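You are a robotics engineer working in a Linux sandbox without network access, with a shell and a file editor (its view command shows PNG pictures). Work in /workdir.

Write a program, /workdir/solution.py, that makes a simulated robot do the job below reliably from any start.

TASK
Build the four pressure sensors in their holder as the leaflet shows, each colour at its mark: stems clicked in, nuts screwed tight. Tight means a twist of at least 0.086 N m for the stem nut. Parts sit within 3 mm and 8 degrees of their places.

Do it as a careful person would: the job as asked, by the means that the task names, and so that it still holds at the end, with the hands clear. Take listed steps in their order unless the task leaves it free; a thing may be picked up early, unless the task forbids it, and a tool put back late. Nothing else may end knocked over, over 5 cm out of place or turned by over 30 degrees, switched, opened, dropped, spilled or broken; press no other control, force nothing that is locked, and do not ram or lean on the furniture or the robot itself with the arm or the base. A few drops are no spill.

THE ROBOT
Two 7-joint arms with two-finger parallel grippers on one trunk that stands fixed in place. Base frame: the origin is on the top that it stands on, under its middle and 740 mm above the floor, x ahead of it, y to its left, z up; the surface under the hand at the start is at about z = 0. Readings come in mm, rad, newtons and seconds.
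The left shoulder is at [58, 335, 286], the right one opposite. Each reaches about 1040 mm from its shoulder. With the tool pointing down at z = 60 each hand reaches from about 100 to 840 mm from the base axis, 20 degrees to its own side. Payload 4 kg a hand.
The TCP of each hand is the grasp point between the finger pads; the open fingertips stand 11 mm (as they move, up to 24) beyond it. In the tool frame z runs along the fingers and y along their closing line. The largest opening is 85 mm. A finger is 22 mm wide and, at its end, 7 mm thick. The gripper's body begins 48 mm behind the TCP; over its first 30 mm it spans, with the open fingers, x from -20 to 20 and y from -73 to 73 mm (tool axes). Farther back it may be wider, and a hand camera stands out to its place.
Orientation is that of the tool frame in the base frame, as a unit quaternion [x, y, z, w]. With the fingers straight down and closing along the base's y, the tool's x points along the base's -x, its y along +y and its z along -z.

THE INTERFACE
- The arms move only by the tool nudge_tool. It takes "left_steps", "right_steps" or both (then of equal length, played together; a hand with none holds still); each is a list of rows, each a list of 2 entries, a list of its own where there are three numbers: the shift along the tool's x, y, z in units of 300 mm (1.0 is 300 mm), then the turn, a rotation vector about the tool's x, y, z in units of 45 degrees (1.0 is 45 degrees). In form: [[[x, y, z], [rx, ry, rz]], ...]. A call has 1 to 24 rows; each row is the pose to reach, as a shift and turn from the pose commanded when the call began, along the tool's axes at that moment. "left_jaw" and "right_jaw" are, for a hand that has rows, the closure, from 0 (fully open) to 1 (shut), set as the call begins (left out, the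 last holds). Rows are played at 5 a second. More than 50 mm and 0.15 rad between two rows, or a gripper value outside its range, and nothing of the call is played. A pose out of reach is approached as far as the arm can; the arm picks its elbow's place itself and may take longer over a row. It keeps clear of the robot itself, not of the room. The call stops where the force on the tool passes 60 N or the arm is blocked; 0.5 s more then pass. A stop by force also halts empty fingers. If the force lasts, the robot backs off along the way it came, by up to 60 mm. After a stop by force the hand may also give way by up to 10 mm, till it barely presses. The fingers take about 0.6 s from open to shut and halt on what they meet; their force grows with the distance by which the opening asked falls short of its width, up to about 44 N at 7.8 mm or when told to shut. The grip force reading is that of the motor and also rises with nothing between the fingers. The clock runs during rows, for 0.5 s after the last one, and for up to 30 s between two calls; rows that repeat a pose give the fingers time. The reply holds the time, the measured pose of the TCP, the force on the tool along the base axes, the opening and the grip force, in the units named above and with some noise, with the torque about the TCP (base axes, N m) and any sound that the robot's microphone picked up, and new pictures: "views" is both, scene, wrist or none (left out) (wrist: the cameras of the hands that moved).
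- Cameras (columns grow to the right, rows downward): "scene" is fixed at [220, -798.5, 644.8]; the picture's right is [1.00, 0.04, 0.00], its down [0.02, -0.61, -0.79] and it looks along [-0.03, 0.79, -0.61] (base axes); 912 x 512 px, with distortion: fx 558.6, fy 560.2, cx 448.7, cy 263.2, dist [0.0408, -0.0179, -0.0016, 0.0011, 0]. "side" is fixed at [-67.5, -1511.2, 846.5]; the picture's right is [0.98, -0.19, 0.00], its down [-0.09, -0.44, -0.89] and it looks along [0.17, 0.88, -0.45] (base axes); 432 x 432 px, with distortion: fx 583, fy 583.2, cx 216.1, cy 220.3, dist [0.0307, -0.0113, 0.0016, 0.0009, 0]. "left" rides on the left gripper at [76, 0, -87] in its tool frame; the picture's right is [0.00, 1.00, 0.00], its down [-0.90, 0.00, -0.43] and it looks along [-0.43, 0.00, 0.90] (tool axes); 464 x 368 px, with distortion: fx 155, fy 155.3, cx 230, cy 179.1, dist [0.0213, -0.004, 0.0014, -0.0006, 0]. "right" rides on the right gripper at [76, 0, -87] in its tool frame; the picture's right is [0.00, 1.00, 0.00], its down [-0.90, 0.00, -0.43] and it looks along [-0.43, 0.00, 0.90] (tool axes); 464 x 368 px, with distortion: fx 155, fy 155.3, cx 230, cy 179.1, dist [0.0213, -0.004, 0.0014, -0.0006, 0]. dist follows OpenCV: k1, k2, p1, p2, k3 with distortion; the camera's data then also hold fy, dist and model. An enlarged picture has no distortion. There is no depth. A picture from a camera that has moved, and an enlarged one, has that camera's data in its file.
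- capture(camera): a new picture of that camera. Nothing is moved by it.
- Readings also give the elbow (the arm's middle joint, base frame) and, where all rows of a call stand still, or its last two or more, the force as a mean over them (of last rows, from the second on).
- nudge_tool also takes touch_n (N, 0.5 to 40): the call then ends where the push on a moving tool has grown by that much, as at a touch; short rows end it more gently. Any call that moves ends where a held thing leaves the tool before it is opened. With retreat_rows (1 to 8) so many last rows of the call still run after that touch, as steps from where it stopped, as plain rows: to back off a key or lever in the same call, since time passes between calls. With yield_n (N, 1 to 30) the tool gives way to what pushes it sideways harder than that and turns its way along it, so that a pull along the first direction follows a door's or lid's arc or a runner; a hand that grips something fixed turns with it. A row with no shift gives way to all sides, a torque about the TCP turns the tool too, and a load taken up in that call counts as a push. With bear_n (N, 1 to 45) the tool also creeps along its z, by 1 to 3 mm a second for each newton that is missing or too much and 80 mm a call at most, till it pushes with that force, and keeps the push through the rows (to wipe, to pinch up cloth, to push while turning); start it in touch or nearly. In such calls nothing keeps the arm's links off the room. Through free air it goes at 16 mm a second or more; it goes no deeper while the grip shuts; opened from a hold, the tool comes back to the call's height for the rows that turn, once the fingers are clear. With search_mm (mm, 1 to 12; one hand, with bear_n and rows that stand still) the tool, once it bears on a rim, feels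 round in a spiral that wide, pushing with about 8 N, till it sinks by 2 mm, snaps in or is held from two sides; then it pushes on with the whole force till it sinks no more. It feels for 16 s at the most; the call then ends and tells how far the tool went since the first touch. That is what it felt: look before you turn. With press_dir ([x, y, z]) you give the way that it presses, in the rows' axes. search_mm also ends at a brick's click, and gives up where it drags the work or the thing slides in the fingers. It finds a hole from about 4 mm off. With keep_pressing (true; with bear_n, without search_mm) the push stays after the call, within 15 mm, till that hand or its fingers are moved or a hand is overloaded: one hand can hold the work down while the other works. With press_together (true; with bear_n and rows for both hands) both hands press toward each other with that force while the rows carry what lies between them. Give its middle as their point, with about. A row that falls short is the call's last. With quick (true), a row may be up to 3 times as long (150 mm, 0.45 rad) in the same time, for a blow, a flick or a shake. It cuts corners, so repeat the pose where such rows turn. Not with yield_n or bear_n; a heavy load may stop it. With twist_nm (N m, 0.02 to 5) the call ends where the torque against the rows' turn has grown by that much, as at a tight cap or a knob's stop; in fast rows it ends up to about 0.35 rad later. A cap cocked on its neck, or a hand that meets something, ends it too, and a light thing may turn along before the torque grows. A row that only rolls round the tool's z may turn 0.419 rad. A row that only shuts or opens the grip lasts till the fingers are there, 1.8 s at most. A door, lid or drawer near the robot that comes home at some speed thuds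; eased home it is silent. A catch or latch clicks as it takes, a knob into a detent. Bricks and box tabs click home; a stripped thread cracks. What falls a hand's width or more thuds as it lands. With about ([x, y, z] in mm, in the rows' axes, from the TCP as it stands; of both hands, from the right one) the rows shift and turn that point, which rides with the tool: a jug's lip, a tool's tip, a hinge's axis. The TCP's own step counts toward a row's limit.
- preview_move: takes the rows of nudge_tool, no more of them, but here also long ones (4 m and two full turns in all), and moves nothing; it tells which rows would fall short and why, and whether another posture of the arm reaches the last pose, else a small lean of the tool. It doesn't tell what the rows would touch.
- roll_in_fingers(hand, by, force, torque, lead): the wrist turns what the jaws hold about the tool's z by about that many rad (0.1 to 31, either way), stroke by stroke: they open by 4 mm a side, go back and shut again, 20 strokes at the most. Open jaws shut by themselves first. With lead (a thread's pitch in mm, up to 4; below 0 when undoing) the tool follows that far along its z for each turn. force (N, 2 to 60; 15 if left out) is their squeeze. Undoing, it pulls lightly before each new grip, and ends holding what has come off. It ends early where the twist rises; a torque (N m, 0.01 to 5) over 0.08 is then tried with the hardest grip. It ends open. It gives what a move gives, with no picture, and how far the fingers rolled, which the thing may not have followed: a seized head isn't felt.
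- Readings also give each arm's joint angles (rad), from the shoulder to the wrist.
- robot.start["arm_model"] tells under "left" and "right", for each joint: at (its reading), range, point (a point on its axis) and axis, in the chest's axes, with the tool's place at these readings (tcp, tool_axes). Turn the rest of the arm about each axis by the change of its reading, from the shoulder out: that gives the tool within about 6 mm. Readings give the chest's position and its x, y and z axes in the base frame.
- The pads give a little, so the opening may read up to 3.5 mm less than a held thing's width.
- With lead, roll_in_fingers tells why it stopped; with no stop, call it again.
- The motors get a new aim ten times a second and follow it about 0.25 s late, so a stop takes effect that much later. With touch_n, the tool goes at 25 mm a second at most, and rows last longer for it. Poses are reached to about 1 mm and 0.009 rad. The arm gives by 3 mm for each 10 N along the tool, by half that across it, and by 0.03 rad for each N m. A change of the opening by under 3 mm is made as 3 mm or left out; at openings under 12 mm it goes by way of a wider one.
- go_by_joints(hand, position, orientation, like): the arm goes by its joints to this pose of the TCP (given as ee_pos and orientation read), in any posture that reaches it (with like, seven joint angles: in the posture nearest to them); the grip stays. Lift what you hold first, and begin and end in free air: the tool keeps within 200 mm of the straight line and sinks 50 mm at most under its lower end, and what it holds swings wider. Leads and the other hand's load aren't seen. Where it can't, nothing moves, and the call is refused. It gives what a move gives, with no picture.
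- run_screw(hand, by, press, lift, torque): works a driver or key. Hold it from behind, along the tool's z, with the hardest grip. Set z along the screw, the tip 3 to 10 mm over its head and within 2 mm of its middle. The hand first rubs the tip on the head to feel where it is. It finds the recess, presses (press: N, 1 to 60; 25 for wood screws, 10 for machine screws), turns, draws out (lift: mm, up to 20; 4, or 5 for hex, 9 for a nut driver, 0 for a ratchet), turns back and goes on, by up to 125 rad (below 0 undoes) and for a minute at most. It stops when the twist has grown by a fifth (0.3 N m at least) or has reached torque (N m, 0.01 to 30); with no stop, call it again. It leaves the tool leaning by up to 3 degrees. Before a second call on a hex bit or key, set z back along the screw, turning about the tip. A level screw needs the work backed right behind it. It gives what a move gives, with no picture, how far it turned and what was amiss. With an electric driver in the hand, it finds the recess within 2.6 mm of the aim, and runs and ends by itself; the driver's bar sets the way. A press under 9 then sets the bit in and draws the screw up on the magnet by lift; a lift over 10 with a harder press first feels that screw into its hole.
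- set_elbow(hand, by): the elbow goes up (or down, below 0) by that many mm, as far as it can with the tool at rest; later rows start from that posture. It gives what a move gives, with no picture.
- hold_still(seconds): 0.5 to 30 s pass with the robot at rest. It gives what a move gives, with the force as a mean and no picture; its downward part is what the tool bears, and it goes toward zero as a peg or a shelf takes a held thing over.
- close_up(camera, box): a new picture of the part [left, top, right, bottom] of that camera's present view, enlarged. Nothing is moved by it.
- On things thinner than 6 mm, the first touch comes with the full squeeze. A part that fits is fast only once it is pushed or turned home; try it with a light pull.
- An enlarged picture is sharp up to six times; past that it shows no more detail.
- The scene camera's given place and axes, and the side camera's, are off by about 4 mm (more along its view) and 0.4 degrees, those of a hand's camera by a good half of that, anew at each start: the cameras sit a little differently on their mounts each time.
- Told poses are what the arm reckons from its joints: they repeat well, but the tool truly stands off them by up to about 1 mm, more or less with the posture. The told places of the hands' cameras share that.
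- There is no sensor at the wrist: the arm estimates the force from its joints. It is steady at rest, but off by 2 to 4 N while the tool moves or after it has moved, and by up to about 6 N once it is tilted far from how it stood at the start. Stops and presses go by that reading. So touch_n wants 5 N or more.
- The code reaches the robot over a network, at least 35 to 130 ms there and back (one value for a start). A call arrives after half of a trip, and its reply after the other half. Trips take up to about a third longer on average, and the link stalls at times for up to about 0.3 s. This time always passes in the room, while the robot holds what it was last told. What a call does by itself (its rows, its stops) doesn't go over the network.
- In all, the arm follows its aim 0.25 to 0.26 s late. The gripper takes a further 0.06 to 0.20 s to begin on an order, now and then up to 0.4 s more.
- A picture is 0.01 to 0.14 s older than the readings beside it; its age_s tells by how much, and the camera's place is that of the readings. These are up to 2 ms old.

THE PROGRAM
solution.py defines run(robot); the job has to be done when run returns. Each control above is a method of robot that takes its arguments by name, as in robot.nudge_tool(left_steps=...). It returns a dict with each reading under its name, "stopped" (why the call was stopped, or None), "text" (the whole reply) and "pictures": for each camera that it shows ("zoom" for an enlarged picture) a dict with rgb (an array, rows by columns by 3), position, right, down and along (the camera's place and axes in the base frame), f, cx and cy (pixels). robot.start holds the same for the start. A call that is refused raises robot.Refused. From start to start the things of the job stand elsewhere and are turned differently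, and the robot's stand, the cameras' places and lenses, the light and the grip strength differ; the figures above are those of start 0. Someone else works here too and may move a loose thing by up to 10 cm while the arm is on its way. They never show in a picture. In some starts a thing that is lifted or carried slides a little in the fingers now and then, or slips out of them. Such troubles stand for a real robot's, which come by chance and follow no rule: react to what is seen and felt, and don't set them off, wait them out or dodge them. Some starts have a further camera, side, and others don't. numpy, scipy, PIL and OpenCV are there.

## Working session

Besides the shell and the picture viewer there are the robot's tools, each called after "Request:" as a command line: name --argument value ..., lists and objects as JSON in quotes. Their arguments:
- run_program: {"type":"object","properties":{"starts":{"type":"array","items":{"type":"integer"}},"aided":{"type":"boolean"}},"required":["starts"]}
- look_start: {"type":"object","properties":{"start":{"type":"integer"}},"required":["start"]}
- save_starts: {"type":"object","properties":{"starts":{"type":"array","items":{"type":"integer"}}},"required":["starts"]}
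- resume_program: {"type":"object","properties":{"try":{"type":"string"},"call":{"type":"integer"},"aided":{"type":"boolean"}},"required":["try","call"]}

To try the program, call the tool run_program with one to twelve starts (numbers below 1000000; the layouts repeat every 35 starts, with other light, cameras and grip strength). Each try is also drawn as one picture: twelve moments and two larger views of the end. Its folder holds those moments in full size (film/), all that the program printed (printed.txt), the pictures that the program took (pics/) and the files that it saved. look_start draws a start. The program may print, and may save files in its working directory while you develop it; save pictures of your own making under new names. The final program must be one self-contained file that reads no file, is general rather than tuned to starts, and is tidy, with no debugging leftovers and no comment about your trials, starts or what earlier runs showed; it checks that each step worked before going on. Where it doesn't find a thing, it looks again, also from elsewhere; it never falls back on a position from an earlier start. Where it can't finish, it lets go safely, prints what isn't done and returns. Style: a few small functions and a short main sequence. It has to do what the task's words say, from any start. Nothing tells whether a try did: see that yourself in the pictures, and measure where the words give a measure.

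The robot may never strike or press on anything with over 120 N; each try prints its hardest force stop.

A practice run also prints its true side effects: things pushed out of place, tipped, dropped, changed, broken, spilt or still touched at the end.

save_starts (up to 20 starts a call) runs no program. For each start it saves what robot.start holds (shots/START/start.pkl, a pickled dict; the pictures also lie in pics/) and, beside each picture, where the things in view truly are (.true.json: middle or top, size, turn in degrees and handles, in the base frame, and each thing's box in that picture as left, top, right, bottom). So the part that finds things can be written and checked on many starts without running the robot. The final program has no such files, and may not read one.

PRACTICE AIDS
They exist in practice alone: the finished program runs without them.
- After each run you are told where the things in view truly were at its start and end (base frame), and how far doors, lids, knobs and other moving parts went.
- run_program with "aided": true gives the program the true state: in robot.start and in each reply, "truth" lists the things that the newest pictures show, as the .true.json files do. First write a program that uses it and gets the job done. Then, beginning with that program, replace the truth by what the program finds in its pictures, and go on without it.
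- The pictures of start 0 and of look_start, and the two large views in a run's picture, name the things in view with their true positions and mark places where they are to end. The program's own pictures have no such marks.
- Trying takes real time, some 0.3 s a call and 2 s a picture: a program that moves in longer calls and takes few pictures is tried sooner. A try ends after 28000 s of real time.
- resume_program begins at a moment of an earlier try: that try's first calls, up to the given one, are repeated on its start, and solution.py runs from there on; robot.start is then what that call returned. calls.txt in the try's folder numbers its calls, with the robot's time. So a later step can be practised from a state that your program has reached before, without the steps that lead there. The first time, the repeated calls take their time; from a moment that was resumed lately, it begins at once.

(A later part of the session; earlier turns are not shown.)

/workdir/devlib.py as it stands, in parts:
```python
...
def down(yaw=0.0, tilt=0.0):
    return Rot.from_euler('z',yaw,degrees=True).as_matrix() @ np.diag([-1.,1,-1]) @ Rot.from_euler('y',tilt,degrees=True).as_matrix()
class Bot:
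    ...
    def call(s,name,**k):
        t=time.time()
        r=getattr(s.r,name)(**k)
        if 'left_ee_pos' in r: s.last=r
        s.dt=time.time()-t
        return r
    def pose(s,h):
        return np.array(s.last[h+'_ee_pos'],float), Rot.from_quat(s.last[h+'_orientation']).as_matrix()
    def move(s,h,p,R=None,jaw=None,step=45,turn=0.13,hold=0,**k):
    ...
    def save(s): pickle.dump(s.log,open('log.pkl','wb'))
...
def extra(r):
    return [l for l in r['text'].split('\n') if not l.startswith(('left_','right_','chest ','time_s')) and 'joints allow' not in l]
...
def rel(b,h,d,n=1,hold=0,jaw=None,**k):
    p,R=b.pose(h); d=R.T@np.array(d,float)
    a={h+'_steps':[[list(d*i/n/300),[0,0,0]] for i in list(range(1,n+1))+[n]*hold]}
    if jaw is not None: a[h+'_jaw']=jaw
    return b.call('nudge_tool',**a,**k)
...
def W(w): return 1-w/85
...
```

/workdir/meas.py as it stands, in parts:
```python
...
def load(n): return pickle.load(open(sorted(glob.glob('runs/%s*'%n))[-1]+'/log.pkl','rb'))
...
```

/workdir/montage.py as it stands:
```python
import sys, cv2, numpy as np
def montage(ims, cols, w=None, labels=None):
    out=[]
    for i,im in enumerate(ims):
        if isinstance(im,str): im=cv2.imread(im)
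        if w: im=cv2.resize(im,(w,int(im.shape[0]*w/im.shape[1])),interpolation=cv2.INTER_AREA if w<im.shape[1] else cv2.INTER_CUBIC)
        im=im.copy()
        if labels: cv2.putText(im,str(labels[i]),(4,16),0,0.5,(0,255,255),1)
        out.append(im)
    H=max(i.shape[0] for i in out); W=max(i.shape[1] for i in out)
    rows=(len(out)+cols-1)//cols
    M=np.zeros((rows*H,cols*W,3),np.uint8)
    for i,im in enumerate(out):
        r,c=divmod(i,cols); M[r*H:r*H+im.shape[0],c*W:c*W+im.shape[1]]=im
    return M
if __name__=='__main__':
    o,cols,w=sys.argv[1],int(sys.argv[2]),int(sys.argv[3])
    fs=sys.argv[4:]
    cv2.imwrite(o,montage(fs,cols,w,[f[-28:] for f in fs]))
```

Request:
resume_program --try "007_start26" --call 125 --aided true

```text
start 26: the program ran to its end; ended at 555 s after 132 calls; force stops 0; side effects: none; picture: runs/010_start26/film.png
truly, at the start (base frame, mm): wheel sensor middle [284.0, 89.0, 9.0], turned -89.0 degrees; rubber grommet middle [299.0, 322.0, 5.0], turned 91.0 degrees; wheel sensor middle [253.0, 163.0, 9.0], turned -87.0 degrees; rubber grommet middle [284.0, -44.0, 5.0], turned 95.0 degrees; wheel sensor middle [396.0, 172.0, 9.0], turned 157.0 degrees; rubber grommet middle [224.0, -70.0, 5.0], turned 91.0 degrees; wheel sensor middle [380.0, 314.0, 9.0], turned -42.0 degrees; rubber grommet middle [465.0, -360.0, 5.0], turned -49.0 degrees; sensor stem middle [370.0, -395.0, 34.0], turned -90.0 degrees; stem nut middle [92.0, -248.0, 11.0], turned -145.0 degrees; sensor stem middle [334.0, -525.0, 6.0], turned -42.0 degrees; stem nut middle [176.0, -357.0, 11.0], turned -133.0 degrees; sensor stem middle [334.0, -296.0, 6.0], turned -28.0 degrees; stem nut middle [264.0, -449.0, 11.0],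 turned 96.0 degrees; sensor stem middle [370.0, -345.0, 34.0], turned -90.0 degrees; stem nut middle [155.0, -155.0, 11.0], turned -59.0 degrees
truly, at the end (base frame, mm): wheel sensor middle [380.0, 25.0, 17.0], turned -90.0 degrees; rubber grommet middle [299.0, 322.0, 5.0], turned 91.0 degrees; wheel sensor middle [380.0, -45.0, 17.0], turned -89.0 degrees; rubber grommet middle [381.0, 25.0, 33.0], turned 96.0 degrees; wheel sensor middle [396.0, 172.0, 9.0], turned 157.0 degrees; rubber grommet middle [379.0, -45.0, 33.0], turned 97.0 degrees; wheel sensor middle [380.0, 314.0, 9.0], turned -42.0 degrees; rubber grommet middle [465.0, -360.0, 5.0], turned -49.0 degrees; sensor stem middle [380.0, 25.0, 43.0], turned -90.0 degrees; stem nut middle [92.0, -248.0, 11.0], turned -145.0 degrees; sensor stem middle [380.0, -45.0, 43.0], turned 164.0 degrees; stem nut middle [380.0, -45.0, 48.0], turned -144.0 degrees; sensor stem middle [334.0, -296.0, 6.0], turned -28.0 degrees; stem nut middle [264.0, -449.0, 11.0], turned 96.0 degrees; sensor stem middle [370.0, -345.0, 34.0], turned -90.0 degrees; stem nut middle [155.0, -155.0, 11.0], turned -59.0 degrees
 [0.32, 0.04, -0.02] open 28.1 0.1 | [] dt 0.8
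grip t 325.5 p [180.1, -355.5, 29.1] F [1.1, 0.0, 1.9] T [0.15, 0.05, -0.12] open 14.8 34.8 | [] dt 1.6
hover t 333.9 p [383.7, -44.2, 106.4] F [0.0, -1.2, -1.9] T [0.31, 0.05, -0.09] open 14.8 34.9 | [] dt 1.4
   TRUE stem nut [379.0, -45.0, 88.0] -133.0 1 {'foot_top_z': [78.0, 99.0]}
nut down t 337.6 p [384.4, -43.9, 83.3] F [2.1, -0.3, 0.8] T [0.23, 0.08, 0.02] open 14.8 34.7 | ["stopped in row 14 (left hand): the force on the tool changed by as much as was asked; the commanded pose now lies on the row's line, as far along as the tool got"] dt 3.9
   TRUE stem nut [379.0, -45.0, 65.0] -133.0 1 {'foot_top_z': [54.0, 76.0]}
   TRUE stem nut [380.0, -45.0, 54.0] -133.0 0 {'foot_top_z': [43.0, 64.0]}
regrasp t 352.8 p [380.6, -45.5, 74.3] F [-0.4, 0.7, -1.7] T [0.03, 0.03, -0.03] open 25.9 0.1 | [] dt 0.6
roll t 384.5 p [380.0, -44.8, 72.8] F [1.1, 1.0, -0.9] T [0.14, 0.14, -0.01] open 24.1 0.1 | ['fingers rolled: 6.283', 'strokes: 4'] dt 38.8
   TRUE stem nut [380.0, -45.0, 53.0] -133.0 0 {'foot_top_z': [42.0, 63.0]}
roll t 416.4 p [379.7, -44.5, 72.3] F [-0.5, 0.4, -1.3] T [0.19, -0.13, 0.05] open 22.7 0.1 | ['fingers rolled: 6.283', 'strokes: 4'] dt 37.6
   TRUE stem nut [380.0, -44.0, 52.0] -134.0 0 {'foot_top_z': [41.0, 62.0]}
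roll t 447.9 p [379.8, -44.6, 72.0] F [0.6, -1.2, -0.1] T [0.22, 0.1, -0.02] open 22.7 0.2 | ['fingers rolled: 6.283', 'strokes: 4'] dt 36.2
   TRUE stem nut [381.0, -44.0, 51.0] -133.0 0 {'foot_top_z': [40.0, 61.0]}
roll t 479.8 p [379.6, -43.4, 72.4] F [0.1, 0.5, -0.8] T [0.04, -0.13, 0.03] open 24.1 0.0 | ['fingers rolled: 6.283', 'strokes: 4'] dt 42.6
   TRUE stem nut [380.0, -45.0, 50.0] -133.0 0 {'foot_top_z': [39.0, 60.0]}
roll t 511.6 p [379.0, -44.0, 73.1] F [0.0, 0.1, -0.7] T [0.13, -0.06, -0.02] open 24.1 0.0 | ['fingers rolled: 6.283', 'strokes: 4'] dt 45.1
   TRUE stem nut [379.0, -44.0, 49.0] -132.0 0 {'foot_top_z': [38.0, 59.0]}
roll t 543.1 p [377.8, -45.0, 74.6] F [-0.4, 2.2, -1.3] T [-0.2, 0.03, 0.11] open 24.1 0.0 | ['fingers rolled: 6.283', 'strokes: 4'] dt 46.2
   TRUE stem nut [380.0, -45.0, 48.0] -132.0 0 {'foot_top_z': [37.0, 58.0]}
roll t 554.9 p [377.7, -45.2, 74.6] F [2.2, 0.7, -1.2] T [0.06, 0.27, -0.02] open 24.1 0.0 | ['fingers rolled: 0.035', 'strokes: 2', 'stopped: the twist at the wrist rose to the torque asked for'] dt 14.8
   TRUE stem nut [380.0, -45.0, 48.0] -144.0 0 {'foot_top_z': [37.0, 58.0]}
the twist at the wrist rose to the torque asked for
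```

```bash
cd /workdir; head -36 runs/010*/printed.txt | cut -c1-170
```

```text
grip t 194.0 p [253.0, 162.8, 33.2] F [-4.0, 1.3, -0.9] T [-0.27, -0.53, -0.01] open 25.9 35.2 | [] dt 1.0
sensor down t 207.0 p [380.2, -45.2, 46.7] F [-1.7, 1.7, 1.0] T [-0.35, -0.18, 0.16] open 25.9 35.1 | ["stopped in row 11 (right hand): the force on the tool changed by a
   TRUE wheel sensor [379.0, -45.0, 17.0] -90.0 0 {'foot_top_z': [8.0, 25.0]}
touch [ 327.82748649 -538.52501376   23.55275404] t 223.6 p [328.1, -539.2, 22.1] F [-2.4, 1.6, -1.7] T [0.35, -0.58, 0.1] open 25.9 0.0 | ["stopped in row 20 (right hand
grip t 226.0 p [327.5, -538.7, 23.1] F [-2.0, 1.8, -3.2] T [0.48, -0.55, -0.02] open 9.7 35.1 | [] dt 0.9
   TRUE sensor stem [334.0, -524.0, 157.0] -44.0 96 {'foot_top_z': [144.0, 169.0]}
hover t 243.6 p [361.2, -44.5, 70.4] F [-4.1, 1.8, -2.3] T [-0.07, -0.93, -0.22] open 9.7 34.7 | [] dt 1.1
   TRUE sensor stem [380.0, -44.0, 57.0] 164.0 0 {'foot_top_z': [30.0, 84.0]}
stem down t 247.9 p [361.6, -44.6, 57.2] F [-2.3, 2.6, 0.1] T [-0.17, -0.8, -0.43] open 9.7 34.8 | ["stopped in row 16 (right hand): the force on the tool changed by as m
   TRUE sensor stem [380.0, -44.0, 44.0] 164.0 0 {'foot_top_z': [17.0, 71.0]}
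bear 10 t 250.6 p [361.9, -44.4, 56.9] F [-5.0, 0.4, 10.1] T [-0.22, -0.95, -0.41] open 9.7 34.7 | [] dt 2.8
   TRUE sensor stem [381.0, -44.0, 44.0] 164.0 0 {'foot_top_z': [17.0, 71.0]}
bear 15 t 253.1 p [361.9, -44.4, 56.8] F [-5.1, -0.3, 13.5] T [-0.17, -0.93, -0.26] open 9.7 34.9 | [] dt 3.4
   TRUE sensor stem [381.0, -44.0, 44.0] 163.0 0 {'foot_top_z': [17.0, 71.0]}
bear 20 t 255.5 p [363.0, -44.3, 53.9] F [-4.4, 0.9, 20.2] T [-0.29, -0.99, -0.3] open 9.7 34.9 | [] dt 2.9
   TRUE sensor stem [382.0, -44.0, 44.0] 163.0 4 {'foot_top_z': [16.0, 71.0]}
bear 30 t 258.0 p [362.1, -44.7, 49.9] F [-7.6, -5.0, 30.4] T [0.04, -1.06, 0.28] open 9.7 34.8 | ['heard: snap'] dt 3.0
   TRUE sensor stem [381.0, -44.0, 43.0] 163.0 0 {'foot_top_z': [16.0, 70.0]}
dict_keys(['stopped', 'text', 'time_s', 'left_ee_pos', 'left_orientation', 'left_contact_force', 'left_mean force', 'left_torque', 'left_opening', 'left_grip_force', 'lef
open t 260.2 p [362.0, -44.7, 50.0] F [-2.1, 2.5, -0.9] T [-0.14, -0.68, -0.22] open 25.6 0.1 | [] dt 1.4
   TRUE sensor stem [380.0, -45.0, 43.0] 163.0 0 {'foot_top_z': [16.0, 70.0]}
grip t 275.9 p [223.7, -70.0, 26.0] F [-1.2, 2.5, 0.4] T [-0.36, -0.21, -0.09] open 15.1 3.3 | [] dt 1.4
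hover t 283.4 p [379.4, -45.1, 101.5] F [-1.2, 2.8, -2.1] T [-0.31, -0.13, -0.23] open 15.1 2.6 | [] dt 1.6
   TRUE rubber grommet [380.0, -45.0, 81.0] 91.0 0 {'foot_top_z': [76.0, 85.0]}
grommet down t 288.7 p [378.8, -44.8, 53.7] F [-4.4, 2.5, -1.3] T [-0.39, -0.56, 0.0] open 18.0 11.2 | ["stopped in row 23 (right hand): the force on the tool changed by 
   TRUE rubber grommet [380.0, -44.0, 33.0] 91.0 0 {'foot_top_z': [28.0, 37.0]}
   TRUE rubber grommet [380.0, -44.0, 33.0] 91.0 0 {'foot_top_z': [28.0, 37.0]}
over t 318.5 p [180.7, -356.6, 68.2] F [0.8, -1.0, -0.4] T [0.32, 0.04, -0.02] open 28.1 0.1 | [] dt 0.8
grip t 325.5 p [180.1, -355.5, 29.1] F [1.1, 0.0, 1.9] T [0.15, 0.05, -0.12] open 14.8 34.8 | [] dt 1.6
hover t 333.9 p [383.7, -44.2, 106.4] F [0.0, -1.2, -1.9] T [0.31, 0.05, -0.09] open 14.8 34.9 | [] dt 1.4
   TRUE stem nut [379.0, -45.0, 88.0] -133.0 1 {'foot_top_z': [78.0, 99.0]}
nut down t 337.6 p [384.4, -43.9, 83.3] F [2.1, -0.3, 0.8] T [0.23, 0.08, 0.02] open 14.8 34.7 | ["stopped in row 14 (left hand): the force on the tool changed by as much
   TRUE stem nut [379.0, -45.0, 65.0] -133.0 1 {'foot_top_z': [54.0, 76.0]}
   TRUE stem nut [380.0, -45.0, 54.0] -133.0 0 {'foot_top_z': [43.0, 64.0]}
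regrasp t 352.8 p [380.6, -45.5, 74.3] F [-0.4, 0.7, -1.7] T [0.03, 0.03, -0.03] open 25.9 0.1 | [] dt 0.6
roll t 384.5 p [380.0, -44.8, 72.8] F [1.1, 1.0, -0.9] T [0.14, 0.14, -0.01] open 24.1 0.1 | ['fingers rolled: 6.283', 'strokes: 4'] dt 38.8
```

```bash
cd /workdir; grep -n -B2 -m1 roll_in runs/010*/calls.txt; cat > exp.py <<'E'
def spin(b,h,ang,dz=0,step=0.41,hold=0,jaw=None,pre=0,**k):
    n=int(np.ceil(abs(ang)/step))
    a={h+'_steps':[[[0,0,dz*i/n/300],[0,0,ang*i/n/(np.pi/4)]] for i in [0]*pre+list(range(1,n+1))+[n]*hold]}
    if jaw is not None: a[h+'_jaw']=jaw
    return b.call('nudge_tool',**a,**k)
def sh2(b,h,tag):
    r=b.last; T=[t for t in b.call('capture',camera='scene')['truth'] if np.hypot(t['centre'][0]-380,t['centre'][1]+45)<20 and 'grom' not in t['name']]
    print(tag,r['time_s'],r[h+'_ee_pos'],'F',r[h+'_contact_force'],'Tz',r[h+'_torque'][2],'o',r[h+'_opening'],'q3,7',r[h+'_joint angles'][2],r[h+'_joint angles'][6],[e[:50] for e in extra(r) if 'mean' not in e],'dt %.1f'%b.dt,[(t['yaw'],t['tilt']) for t in T],T[-1]['centre'])
def run(robot):
    b=Bot(robot); h='left'
    b.call('hold_still',seconds=0.5); sh2(b,h,'start')
    q7=b.last[h+'_joint angles'][6]; k=np.floor((q7+2.9)/(np.pi/3))
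    spin(b,h,-k*np.pi/3); sh2(b,h,'back')
    n=int(np.floor((2.95-b.last[h+'_joint angles'][6])/(np.pi/3))); left=35
    while left>0:
        m=min(n,left); left-=m
        spin(b,h,m*np.pi/3,dz=m/6,jaw=1,pre=3,twist_nm=0.15); sh2(b,h,'fwd %d'%m)
        spin(b,h,-m*np.pi/3,jaw=W(25),pre=3); sh2(b,h,'back')
    spin(b,h,0.8,jaw=1,pre=3,step=0.1,hold=2); sh2(b,h,'near')
    for i in range(26):
        r=spin(b,h,0.05,step=0.0125,hold=2); sh2(b,h,'creep')
    b.save()
E
cat src/a_geom.py devlib.py exp.py > solution.py
```

```text
233-233 351.4 s nudge_tool
234-234 352.8 s nudge_tool
235:235 384.5 s roll_in_fingers
```

Request:
resume_program --try "010_start26" --call 234 --aided true

```text
start 26: the program ran to its end; ended at 506 s after 94 calls; force stops 0; side effects: ts nut yellow is still touched; picture: runs/011_start26/film.png
truly, at the start (base frame, mm): wheel sensor middle [284.0, 89.0, 9.0], turned -89.0 degrees; rubber grommet middle [299.0, 322.0, 5.0], turned 91.0 degrees; wheel sensor middle [253.0, 163.0, 9.0], turned -87.0 degrees; rubber grommet middle [284.0, -44.0, 5.0], turned 95.0 degrees; wheel sensor middle [396.0, 172.0, 9.0], turned 157.0 degrees; rubber grommet middle [224.0, -70.0, 5.0], turned 91.0 degrees; wheel sensor middle [380.0, 314.0, 9.0], turned -42.0 degrees; rubber grommet middle [465.0, -360.0, 5.0], turned -49.0 degrees; sensor stem middle [370.0, -395.0, 34.0], turned -90.0 degrees; stem nut middle [92.0, -248.0, 11.0], turned -145.0 degrees; sensor stem middle [334.0, -525.0, 6.0], turned -42.0 degrees; stem nut middle [176.0, -357.0, 11.0], turned -133.0 degrees; sensor stem middle [334.0, -296.0, 6.0], turned -28.0 degrees; stem nut middle [264.0, -449.0, 11.0], turned 96.0 degrees; sensor stem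 middle [370.0, -345.0, 34.0], turned -90.0 degrees; stem nut middle [155.0, -155.0, 11.0], turned -59.0 degrees
truly, at the end (base frame, mm): wheel sensor middle [380.0, 25.0, 17.0], turned -90.0 degrees; rubber grommet middle [299.0, 322.0, 5.0], turned 91.0 degrees; wheel sensor middle [381.0, -44.0, 17.0], turned -90.0 degrees; rubber grommet middle [381.0, 25.0, 33.0], turned 96.0 degrees; wheel sensor middle [396.0, 172.0, 9.0], turned 157.0 degrees; rubber grommet middle [381.0, -44.0, 33.0], turned 99.0 degrees; wheel sensor middle [380.0, 314.0, 9.0], turned -42.0 degrees; sensor stem middle [380.0, 25.0, 43.0], turned -90.0 degrees; stem nut middle [92.0, -248.0, 11.0], turned -145.0 degrees; sensor stem middle [381.0, -44.0, 44.0], turned 163.0 degrees; stem nut middle [381.0, -44.0, 48.0], turned -109.0 degrees; sensor stem middle [334.0, -296.0, 6.0], turned -28.0 degrees; stem nut middle [264.0, -449.0, 11.0], turned 96.0 degrees; sensor stem middle [370.0, -345.0, 34.0], turned -90.0 degrees; stem nut middle [155.0, -155.0, 11.0], turned -59.0 degrees; leaflet middle [603.0, 48.0, 133.0], turned -89.0 degrees
 -44.0, 48.0]
creep 477.5 [379.8, -47.1, 68.8] F [-2.7, -3.3, 0.1] Tz -0.08 o 14.8 q3,7 1.225 -1.443 [] dt 1.0 [(-90.0, 1), (163.0, 1), (-68.0, 1)] [381.0, -44.0, 48.0]
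creep 479.4 [379.8, -46.9, 68.8] F [-2.3, -3.2, 0.3] Tz -0.08 o 14.8 q3,7 1.215 -1.393 [] dt 1.0 [(-90.0, 1), (163.0, 1), (-71.0, 1)] [381.0, -44.0, 48.0]
creep 481.4 [380.0, -46.9, 69.0] F [-1.7, -4.2, -0.5] Tz -0.06 o 14.8 q3,7 1.218 -1.339 [] dt 1.0 [(-90.0, 1), (163.0, 1), (-74.0, 1)] [381.0, -44.0, 48.0]
creep 483.3 [379.7, -46.9, 68.9] F [-2.2, -2.0, -0.3] Tz -0.04 o 14.8 q3,7 1.21 -1.293 [] dt 0.9 [(-90.0, 1), (163.0, 1), (-77.0, 1)] [381.0, -44.0, 48.0]
creep 485.2 [379.5, -47.0, 68.8] F [-1.5, -1.0, -0.7] Tz -0.09 o 14.8 q3,7 1.201 -1.253 [] dt 1.0 [(-90.0, 1), (163.0, 1), (-79.0, 1)] [381.0, -44.0, 48.0]
creep 487.1 [379.6, -46.7, 68.9] F [-2.2, -0.5, -0.6] Tz -0.08 o 14.8 q3,7 1.19 -1.203 [] dt 1.0 [(-90.0, 1), (163.0, 1), (-82.0, 1)] [381.0, -44.0, 48.0]
creep 489.0 [379.5, -47.0, 68.8] F [-0.4, -2.3, -0.5] Tz -0.08 o 14.8 q3,7 1.18 -1.166 [] dt 0.9 [(-90.0, 1), (163.0, 1), (-85.0, 1)] [381.0, -44.0, 48.0]
creep 490.9 [379.6, -46.7, 68.9] F [0.0, -1.7, -0.9] Tz 0.0 o 14.8 q3,7 1.168 -1.114 [] dt 0.9 [(-90.0, 1), (163.0, 1), (-88.0, 1)] [381.0, -44.0, 48.0]
creep 492.9 [379.4, -46.7, 68.8] F [-0.9, -2.0, -0.6] Tz 0.04 o 14.8 q3,7 1.159 -1.072 [] dt 1.0 [(-90.0, 1), (163.0, 1), (-91.0, 1)] [381.0, -44.0, 48.0]
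creep 494.8 [379.4, -46.9, 68.8] F [-1.5, -2.9, -0.1] Tz -0.01 o 14.8 q3,7 1.148 -1.031 [] dt 0.9 [(-90.0, 1), (163.0, 1), (-94.0, 1)] [381.0, -44.0, 48.0]
creep 496.7 [379.4, -46.6, 68.9] F [-1.3, -2.3, 0.4] Tz 0.02 o 14.8 q3,7 1.138 -0.984 [] dt 0.9 [(-90.0, 1), (163.0, 1), (-96.0, 1)] [381.0, -44.0, 48.0]
creep 498.6 [379.5, -46.6, 68.9] F [-1.9, -3.4, -0.6] Tz 0.07 o 14.8 q3,7 1.14 -0.925 [] dt 1.0 [(-90.0, 1), (163.0, 1), (-100.0, 1)] [381.0, -44.0, 48.0]
creep 500.5 [379.4, -46.7, 68.9] F [-1.6, -2.8, -0.1] Tz 0.08 o 14.8 q3,7 1.131 -0.892 [] dt 1.0 [(-90.0, 1), (163.0, 1), (-102.0, 1)] [381.0, -44.0, 48.0]
creep 502.4 [379.1, -46.5, 68.5] F [-0.6, -2.5, -0.1] Tz -0.03 o 14.8 q3,7 1.121 -0.846 [] dt 1.0 [(-90.0, 1), (163.0, 1), (-105.0, 1)] [381.0, -44.0, 48.0]
creep 504.3 [379.3, -46.5, 68.6] F [-2.3, -2.3, 0.2] Tz -0.03 o 14.8 q3,7 1.108 -0.805 [] dt 0.9 [(-90.0, 1), (163.0, 1), (-108.0, 1)] [381.0, -44.0, 48.0]
creep 506.2 [379.4, -46.2, 68.7] F [-2.0, -2.3, -0.4] Tz -0.05 o 14.8 q3,7 1.096 -0.757 [] dt 0.9 [(-90.0, 1), (163.0, 1), (-109.0, 1)] [381.0, -44.0, 48.0]
```

```bash
cd /workdir; head -32 runs/011*/printed.txt | cut -c1-220
```

```text
start 354.0 [380.2, -44.9, 74.7] F [0.9, -0.3, -1.8] Tz -0.03 o 25.9 q3,7 0.019 0.955 [] dt 0.9 [(-90.0, 0), (162.0, 0), (-130.0, 0)] [380.0, -45.0, 54.0]
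back 357.2 [380.3, -46.0, 75.0] F [0.2, 1.2, -1.5] Tz -0.02 o 25.9 q3,7 1.101 -1.442 [] dt 0.8 [(-90.0, 0), (162.0, 0), (-130.0, 0)] [380.0, -45.0, 54.0]
fwd 4 362.4 [379.7, -45.0, 74.1] F [-2.7, 2.0, -0.8] Tz -0.07 o 14.8 q3,7 -1.056 1.237 [] dt 0.9 [(-90.0, 0), (163.0, 0), (-13.0, 1)] [381.0, -45.0, 54.0]
back 367.0 [380.0, -46.4, 74.5] F [1.0, -0.5, -1.7] Tz -0.01 o 24.8 q3,7 1.155 -1.415 [] dt 0.8 [(-90.0, 0), (163.0, 0), (-13.0, 0)] [380.0, -45.0, 53.0]
fwd 4 372.7 [380.6, -45.6, 72.9] F [0.0, 0.2, -0.9] Tz 0.03 o 14.8 q3,7 -0.26 0.36 ['stopped in row 12 (left hand): the torque grew by '] dt 0.9 [(-90.0, 0), (163.0, 0), (-171.0, 0)] [380.0, -44.0, 53.0]
back 377.7 [380.6, -46.5, 72.7] F [1.1, -0.4, -2.3] Tz 0.0 o 24.8 q3,7 1.48 -2.698 [] dt 0.8 [(-90.0, 0), (163.0, 0), (-171.0, 0)] [381.0, -44.0, 52.0]
fwd 4 383.4 [380.8, -44.6, 73.0] F [-1.8, 3.4, -1.1] Tz 0.09 o 14.8 q3,7 -0.899 -0.101 [] dt 0.9 [(-90.0, 2), (163.0, 2), (-51.0, 2)] [381.0, -47.0, 53.0]
back 388.1 [380.0, -46.1, 72.5] F [0.1, -0.7, -1.3] Tz -0.02 o 24.8 q3,7 1.497 -2.695 [] dt 0.8 [(-90.0, 0), (163.0, 0), (-52.0, 0)] [380.0, -45.0, 52.0]
fwd 4 392.8 [380.8, -44.4, 72.2] F [-1.7, 4.6, -0.2] Tz -0.07 o 14.8 q3,7 -1.009 -0.169 [] dt 0.9 [(-90.0, 1), (163.0, 1), (69.0, 1)] [381.0, -46.0, 52.0]
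back 397.9 [380.0, -46.9, 72.3] F [-0.9, -1.1, -1.6] Tz 0.07 o 24.8 q3,7 1.475 -2.704 [] dt 0.8 [(-90.0, 0), (163.0, 0), (69.0, 0)] [381.0, -45.0, 51.0]
fwd 4 402.5 [380.6, -44.6, 71.7] F [-1.5, 3.3, -1.3] Tz -0.1 o 14.8 q3,7 -0.965 -0.14 [] dt 0.8 [(-90.0, 2), (163.0, 2), (-172.0, 2)] [381.0, -47.0, 52.0]
back 408.1 [380.2, -46.4, 70.7] F [-0.1, 0.8, 1.5] Tz 0.0 o 24.8 q3,7 1.484 -2.7 [] dt 0.9 [(-90.0, 0), (162.0, 0), (-171.0, 0)] [380.0, -45.0, 50.0]
fwd 4 415.8 [380.7, -44.8, 69.7] F [-2.2, 3.5, -1.0] Tz -0.11 o 14.8 q3,7 -0.911 -0.12 [] dt 0.9 [(-90.0, 1), (163.0, 1), (-50.0, 1)] [381.0, -46.0, 50.0]
back 421.6 [380.4, -46.7, 70.5] F [-0.4, 1.2, -0.8] Tz -0.03 o 24.8 q3,7 1.504 -2.684 [] dt 0.8 [(-90.0, 0), (163.0, 0), (-50.0, 0)] [381.0, -46.0, 50.0]
fwd 4 428.0 [381.1, -44.2, 69.8] F [-1.1, 4.1, -0.3] Tz 0.0 o 14.8 q3,7 -0.998 -0.162 [] dt 0.9 [(-90.0, 1), (163.0, 1), (69.0, 1)] [381.0, -46.0, 50.0]
back 433.0 [379.5, -47.2, 69.9] F [1.0, -0.4, -0.6] Tz 0.12 o 24.8 q3,7 1.433 -2.712 [] dt 0.8 [(-90.0, 0), (163.0, 0), (69.0, 0)] [381.0, -45.0, 49.0]
fwd 4 437.9 [380.5, -44.8, 69.7] F [-1.8, 3.7, -0.3] Tz -0.02 o 14.8 q3,7 -0.949 -0.141 [] dt 1.0 [(-90.0, 1), (163.0, 1), (-171.0, 1)] [381.0, -46.0, 49.0]
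back 443.4 [380.1, -47.6, 70.0] F [2.6, 1.4, -1.7] Tz 0.0 o 24.8 q3,7 1.431 -2.717 [] dt 0.8 [(-90.0, 0), (163.0, 0), (-171.0, 0)] [380.0, -45.0, 48.0]
fwd 3 448.3 [380.1, -45.1, 68.8] F [-2.5, 3.9, -2.0] Tz -0.04 o 14.8 q3,7 -0.745 -1.051 [] dt 0.9 [(-90.0, 1), (163.0, 1), (8.0, 1)] [381.0, -46.0, 49.0]
back 452.6 [380.3, -45.7, 68.3] F [0.3, -0.3, -1.7] Tz 0.06 o 24.8 q3,7 1.419 -2.707 [] dt 0.8 [(-90.0, 0), (163.0, 0), (8.0, 0)] [381.0, -46.0, 48.0]
near 456.4 [380.2, -47.1, 68.6] F [-0.3, -2.0, -0.6] Tz 0.1 o 14.8 q3,7 1.3 -1.951 [] dt 1.2 [(-90.0, 1), (163.0, 1), (-37.0, 1)] [381.0, -44.0, 48.0]
creep 458.4 [380.0, -47.1, 68.5] F [-0.6, -2.7, -0.9] Tz 0.11 o 14.8 q3,7 1.307 -1.901 [] dt 1.0 [(-90.0, 1), (163.0, 1), (-40.0, 1)] [381.0, -44.0, 48.0]
creep 460.3 [379.9, -47.1, 68.5] F [-0.6, -2.0, -0.6] Tz 0.09 o 14.8 q3,7 1.299 -1.859 [] dt 1.0 [(-90.0, 1), (163.0, 1), (-42.0, 1)] [381.0, -44.0, 48.0]
creep 462.2 [380.0, -47.0, 68.6] F [-1.0, -1.6, -0.2] Tz 0.08 o 14.8 q3,7 1.288 -1.805 [] dt 1.0 [(-90.0, 1), (163.0, 1), (-45.0, 1)] [381.0, -44.0, 48.0]
creep 464.2 [379.9, -47.4, 68.5] F [-1.3, -1.8, 0.1] Tz -0.04 o 14.8 q3,7 1.279 -1.766 [] dt 0.9 [(-90.0, 1), (163.0, 1), (-48.0, 1)] [381.0, -44.0, 48.0]
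creep 466.1 [379.9, -47.1, 68.6] F [-1.4, -2.3, -0.4] Tz -0.07 o 14.8 q3,7 1.269 -1.714 [] dt 1.0 [(-90.0, 1), (163.0, 1), (-51.0, 1)] [381.0, -44.0, 48.0]
creep 468.0 [379.7, -47.1, 68.5] F [-0.9, -2.2, -0.2] Tz -0.1 o 14.8 q3,7 1.26 -1.67 [] dt 0.9 [(-90.0, 1), (163.0, 1), (-54.0, 1)] [381.0, -44.0, 48.0]
creep 469.9 [379.7, -47.3, 68.5] F [-1.5, -2.7, -0.3] Tz -0.13 o 14.8 q3,7 1.264 -1.627 [] dt 1.0 [(-90.0, 1), (163.0, 1), (-56.0, 1)] [381.0, -44.0, 48.0]
creep 471.8 [379.9, -47.1, 68.8] F [-2.2, -3.2, -0.4] Tz -0.05 o 14.8 q3,7 1.255 -1.578 [] dt 1.0 [(-90.0, 1), (163.0, 1), (-59.0, 1)] [381.0, -44.0, 48.0]
creep 473.7 [379.8, -47.0, 68.8] F [-2.4, -3.1, -0.3] Tz -0.09 o 14.8 q3,7 1.246 -1.532 [] dt 1.1 [(-90.0, 1), (163.0, 1), (-62.0, 1)] [381.0, -44.0, 48.0]
creep 475.6 [380.0, -47.1, 68.9] F [-3.2, -2.1, 0.3] Tz -0.13 o 14.8 q3,7 1.234 -1.487 [] dt 0.9 [(-90.0, 1), (163.0, 1), (-65.0, 1)] [381.0, -44.0, 48.0]
creep 477.5 [379.8, -47.1, 68.8] F [-2.7, -3.3, 0.1] Tz -0.08 o 14.8 q3,7 1.225 -1.443 [] dt 1.0 [(-90.0, 1), (163.0, 1), (-68.0, 1)] [381.0, -44.0, 48.0]
```

```bash
cd /workdir; tail -2 runs/011*/calls.txt; python3 - <<'E'
s=open('exp.py').read()
i=s.index('def run(robot)')
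s=s[:i]+'''def run(robot):
    b=Bot(robot); h='left'
    b.call('hold_still',seconds=0.5); sh2(b,h,'start')
    for i in range(30):
        r=spin(b,h,0.05,step=0.0125,hold=2); sh2(b,h,'')
'''
s=s.replace(",'q3,7',r[h+'_joint angles'][2],r[h+'_joint angles'][6]","")
open('exp.py','w').write(s)
E
cat src/a_geom.py devlib.py exp.py > solution.py
```

```text
327 506.2 s nudge_tool
328 506.3 s capture
```

Request:
resume_program --try "011_start26" --call 328 --aided true

```text
start 26: the program ran to its end; ended at 565 s after 62 calls; force stops 0; side effects: ts nut yellow is still touched; picture: runs/012_start26/film.png
truly, at the start (base frame, mm): wheel sensor middle [284.0, 89.0, 9.0], turned -89.0 degrees; rubber grommet middle [299.0, 322.0, 5.0], turned 91.0 degrees; wheel sensor middle [253.0, 163.0, 9.0], turned -87.0 degrees; rubber grommet middle [284.0, -44.0, 5.0], turned 95.0 degrees; wheel sensor middle [396.0, 172.0, 9.0], turned 157.0 degrees; rubber grommet middle [224.0, -70.0, 5.0], turned 91.0 degrees; wheel sensor middle [380.0, 314.0, 9.0], turned -42.0 degrees; rubber grommet middle [465.0, -360.0, 5.0], turned -49.0 degrees; sensor stem middle [370.0, -395.0, 34.0], turned -90.0 degrees; stem nut middle [92.0, -248.0, 11.0], turned -145.0 degrees; sensor stem middle [334.0, -525.0, 6.0], turned -42.0 degrees; stem nut middle [176.0, -357.0, 11.0], turned -133.0 degrees; sensor stem middle [334.0, -296.0, 6.0], turned -28.0 degrees; stem nut middle [264.0, -449.0, 11.0], turned 96.0 degrees; sensor stem middle [370.0, -345.0, 34.0], turned -90.0 degrees; stem nut middle [155.0, -155.0, 11.0], turned -59.0 degrees
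truly, at the end (base frame, mm): wheel sensor middle [380.0, 25.0, 17.0], turned -90.0 degrees; rubber grommet middle [299.0, 322.0, 5.0], turned 91.0 degrees; wheel sensor middle [380.0, -45.0, 17.0], turned -91.0 degrees; rubber grommet middle [381.0, 25.0, 33.0], turned 96.0 degrees; wheel sensor middle [396.0, 172.0, 9.0], turned 157.0 degrees; rubber grommet middle [381.0, -45.0, 34.0], turned 84.0 degrees; wheel sensor middle [380.0, 314.0, 9.0], turned -42.0 degrees; rubber grommet middle [465.0, -360.0, 5.0], turned -49.0 degrees; sensor stem middle [380.0, 25.0, 43.0], turned -90.0 degrees; stem nut middle [92.0, -248.0, 11.0], turned -145.0 degrees; sensor stem middle [381.0, -45.0, 44.0], turned 161.0 degrees; stem nut middle [381.0, -45.0, 49.0], turned -172.0 degrees; sensor stem middle [334.0, -296.0, 6.0], turned -28.0 degrees; stem nut middle [264.0, -449.0, 11.0], turned 96.0 degrees; sensor stem middle [370.0, -345.0, 34.0], turned -90.0 degrees; stem nut middle [155.0, -155.0, 11.0], turned -59.0 degrees
 -46.5, 69.0] F [-2.8, -0.8, -1.4] Tz 0.1 o 14.8 [] dt 0.9 [(-91.0, 2), (161.0, 2), (-144.0, 2)] [381.0, -45.0, 48.0]
 532.3 [379.3, -46.6, 69.0] F [-3.2, -0.1, -0.3] Tz 0.07 o 14.8 [] dt 1.1 [(-91.0, 2), (161.0, 2), (-146.0, 2)] [381.0, -45.0, 48.0]
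 534.3 [379.5, -46.3, 69.2] F [-2.4, 0.2, 0.0] Tz 0.17 o 14.8 [] dt 1.1 [(-91.0, 2), (161.0, 2), (-149.0, 2)] [381.0, -45.0, 49.0]
 536.2 [379.5, -46.2, 69.1] F [-1.3, -1.6, 1.5] Tz 0.19 o 14.8 [] dt 1.1 [(-91.0, 2), (161.0, 2), (-151.0, 2)] [381.0, -45.0, 48.0]
 538.1 [379.5, -46.2, 69.2] F [-1.3, -1.9, 1.2] Tz 0.19 o 14.8 [] dt 0.9 [(-91.0, 2), (161.0, 2), (-154.0, 2)] [381.0, -45.0, 48.0]
 540.1 [379.5, -46.3, 69.1] F [-2.2, -1.8, 1.7] Tz 0.23 o 14.8 [] dt 1.0 [(-91.0, 2), (161.0, 2), (-157.0, 2)] [381.0, -45.0, 48.0]
 542.0 [379.5, -46.4, 69.1] F [-4.2, 0.2, 2.2] Tz 0.28 o 15.1 [] dt 1.0 [(-91.0, 2), (161.0, 2), (-159.0, 2)] [381.0, -45.0, 48.0]
 543.9 [379.6, -46.0, 69.1] F [-2.2, -1.9, 2.0] Tz 0.34 o 15.1 [] dt 0.9 [(-91.0, 2), (161.0, 2), (-162.0, 2)] [381.0, -45.0, 48.0]
 545.8 [379.6, -46.2, 69.1] F [-1.1, -1.6, 1.5] Tz 0.38 o 15.1 [] dt 0.9 [(-91.0, 2), (161.0, 2), (-164.0, 2)] [381.0, -45.0, 48.0]
 547.7 [379.6, -46.1, 69.1] F [-0.4, -1.5, -0.2] Tz 0.36 o 15.1 [] dt 0.9 [(-91.0, 2), (161.0, 2), (-167.0, 2)] [381.0, -45.0, 48.0]
 549.6 [379.8, -46.1, 69.1] F [-0.9, -1.8, -0.5] Tz 0.32 o 15.1 [] dt 0.9 [(-91.0, 2), (161.0, 2), (-168.0, 2)] [381.0, -45.0, 48.0]
 551.5 [380.2, -46.5, 68.9] F [-1.3, -0.3, 2.0] Tz 0.26 o 15.5 [] dt 0.8 [(-91.0, 2), (161.0, 2), (-169.0, 2)] [381.0, -45.0, 48.0]
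 553.4 [380.4, -46.4, 68.8] F [0.0, 0.4, -0.7] Tz 0.24 o 15.8 [] dt 0.9 [(-91.0, 2), (161.0, 2), (-169.0, 2)] [381.0, -45.0, 48.0]
 555.3 [380.6, -46.5, 68.8] F [-1.3, -0.9, -1.2] Tz 0.28 o 15.8 [] dt 0.9 [(-91.0, 2), (161.0, 2), (-170.0, 2)] [381.0, -45.0, 48.0]
 557.2 [380.6, -46.4, 68.8] F [-0.3, -2.5, -1.1] Tz 0.33 o 16.6 [] dt 0.9 [(-91.0, 2), (161.0, 2), (-171.0, 2)] [381.0, -45.0, 48.0]
 559.1 [380.5, -46.5, 68.9] F [-0.5, -0.2, -0.9] Tz 0.33 o 16.6 [] dt 0.9 [(-91.0, 2), (161.0, 2), (-171.0, 2)] [381.0, -45.0, 48.0]
 561.0 [380.5, -46.6, 68.9] F [-0.1, -2.8, -0.4] Tz 0.34 o 16.9 [] dt 0.9 [(-91.0, 2), (161.0, 2), (-172.0, 2)] [381.0, -45.0, 49.0]
 563.0 [380.5, -46.8, 68.8] F [-0.8, -0.9, -0.6] Tz 0.27 o 16.9 [] dt 0.9 [(-91.0, 1), (161.0, 1), (-172.0, 1)] [381.0, -45.0, 49.0]
 564.9 [380.4, -46.8, 68.8] F [-0.7, -1.6, -0.7] Tz 0.14 o 16.9 [] dt 0.9 [(-91.0, 1), (161.0, 1), (-172.0, 1)] [381.0, -45.0, 49.0]
```

```bash
cd /workdir; head -12 runs/012*/printed.txt | cut -c1-220
```

```text
start 507.4 [379.4, -46.4, 69.0] F [-2.1, -2.5, -0.4] Tz -0.06 o 14.8 [] dt 0.9 [(-90.0, 1), (163.0, 1), (-109.0, 1)] [381.0, -44.0, 48.0]
 509.5 [379.2, -46.3, 68.8] F [-2.0, -2.6, -0.3] Tz -0.1 o 14.8 [] dt 1.0 [(-90.0, 1), (163.0, 1), (-113.0, 1)] [381.0, -44.0, 48.0]
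 511.4 [379.3, -46.3, 68.9] F [-3.0, -2.0, -0.8] Tz -0.05 o 14.8 [] dt 0.9 [(-90.0, 1), (163.0, 1), (-116.0, 1)] [381.0, -44.0, 48.0]
 513.2 [379.4, -46.3, 68.9] F [-2.3, -1.3, -0.8] Tz 0.04 o 14.8 [] dt 1.1 [(-90.0, 1), (163.0, 1), (-118.0, 1)] [381.0, -44.0, 48.0]
 515.1 [379.3, -46.4, 68.8] F [-2.5, -1.2, 0.7] Tz 0.03 o 14.8 [] dt 1.0 [(-90.0, 1), (163.0, 1), (-121.0, 1)] [381.0, -44.0, 48.0]
 517.1 [379.4, -46.3, 68.9] F [-2.6, -1.1, 0.3] Tz 0.0 o 14.8 [] dt 0.9 [(-90.0, 1), (163.0, 1), (-124.0, 1)] [381.0, -44.0, 48.0]
 519.0 [379.3, -46.2, 68.9] F [-1.6, -1.5, -0.6] Tz -0.04 o 14.8 [] dt 0.9 [(-90.0, 1), (163.0, 1), (-127.0, 1)] [381.0, -44.0, 48.0]
 520.9 [379.3, -46.2, 68.9] F [-2.0, -1.0, -0.6] Tz 0.01 o 14.8 [] dt 1.0 [(-90.0, 1), (162.0, 1), (-130.0, 1)] [381.0, -44.0, 48.0]
 522.8 [379.4, -46.4, 69.0] F [-3.2, -1.2, -0.2] Tz 0.08 o 14.8 [] dt 0.9 [(-90.0, 1), (162.0, 1), (-133.0, 1)] [381.0, -44.0, 48.0]
 524.7 [379.3, -46.5, 68.9] F [-3.0, -0.9, 0.5] Tz 0.1 o 14.8 [] dt 1.0 [(-91.0, 1), (162.0, 1), (-136.0, 1)] [381.0, -45.0, 48.0]
 526.6 [379.1, -46.5, 68.9] F [-1.5, -0.9, -0.1] Tz 0.14 o 14.8 [] dt 0.9 [(-91.0, 1), (161.0, 1), (-138.0, 1)] [381.0, -45.0, 48.0]
 528.5 [379.3, -46.6, 69.0] F [-2.0, -1.0, -0.3] Tz 0.15 o 14.8 [] dt 0.9 [(-91.0, 2), (161.0, 2), (-141.0, 2)] [381.0, -45.0, 48.0]
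```

```bash
cd /workdir; cat > exp.py <<'E'
def shot(b,h,box,tag):
    r=b.call('close_up',camera=h,box=box); p,R=b.pose(h)
    b.log.append(dict(r['pictures']['zoom'],hand=h,p=p,R=R,tag=tag,opening=b.last[h+'_opening'],truth=r.get('truth'),q=b.last[h+'_joint angles']))
def station(b,h,p,R):
    b.move(h,p,R,hold=3)
    shot(b,h,[0,0,464,368],'wide')
    for l in (97,217):
        for t in (0,88): shot(b,h,[l,t,l+150,t+120],'tile')
def run(robot):
    b=Bot(robot)
    far=max(t['centre'][0] for t in robot.start['truth'])>800
    for h in ('left','right'): b.move(h,[*b.pose(h)[0][:2],350])
    station(b,'left',[310,330,350],down(0))
    station(b,'right',[330,-380,350],down(0))
    station(b,'right',[310,-30,350],down(0))
    for h in ('left','right'):
        for w in (85,45,12):
            rel(b,h,[0,0,0],hold=2,jaw=W(w)); k={85:100,45:62,12:45}[w]; shot(b,h,[232-k,235-int(k*0.8),232+k,235+int(k*0.8)],'pads')
        rel(b,h,[0,0,0],hold=2,jaw=0)
    if far:
        station(b,'right',[600,-60,350],down(0))
        station(b,'right',[760,-80,300],down(20,-25))
    b.save()
E
cat src/a_geom.py devlib.py exp.py > solution.py; python3 - <<'E'
from meas import *
for n in ['006','007','010']:
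    print({(t['name'],tuple(t['size']),tuple(t['centre']),t['yaw'],t['tilt']) for P in load(n) for t in P['truth'] or [] if t['name'] not in ('wheel sensor','rubber grommet','sensor stem','stem nut')})
E
```

```text
set()
set()
{('stem block', (200.0, 44.0, 16.0), (370.0, -370.0, 8.0), -90.0, 0), ('leaflet', (420.0, 193.0, 265.0), (603.0, 48.0, 133.0), -89.0, 0)}
```

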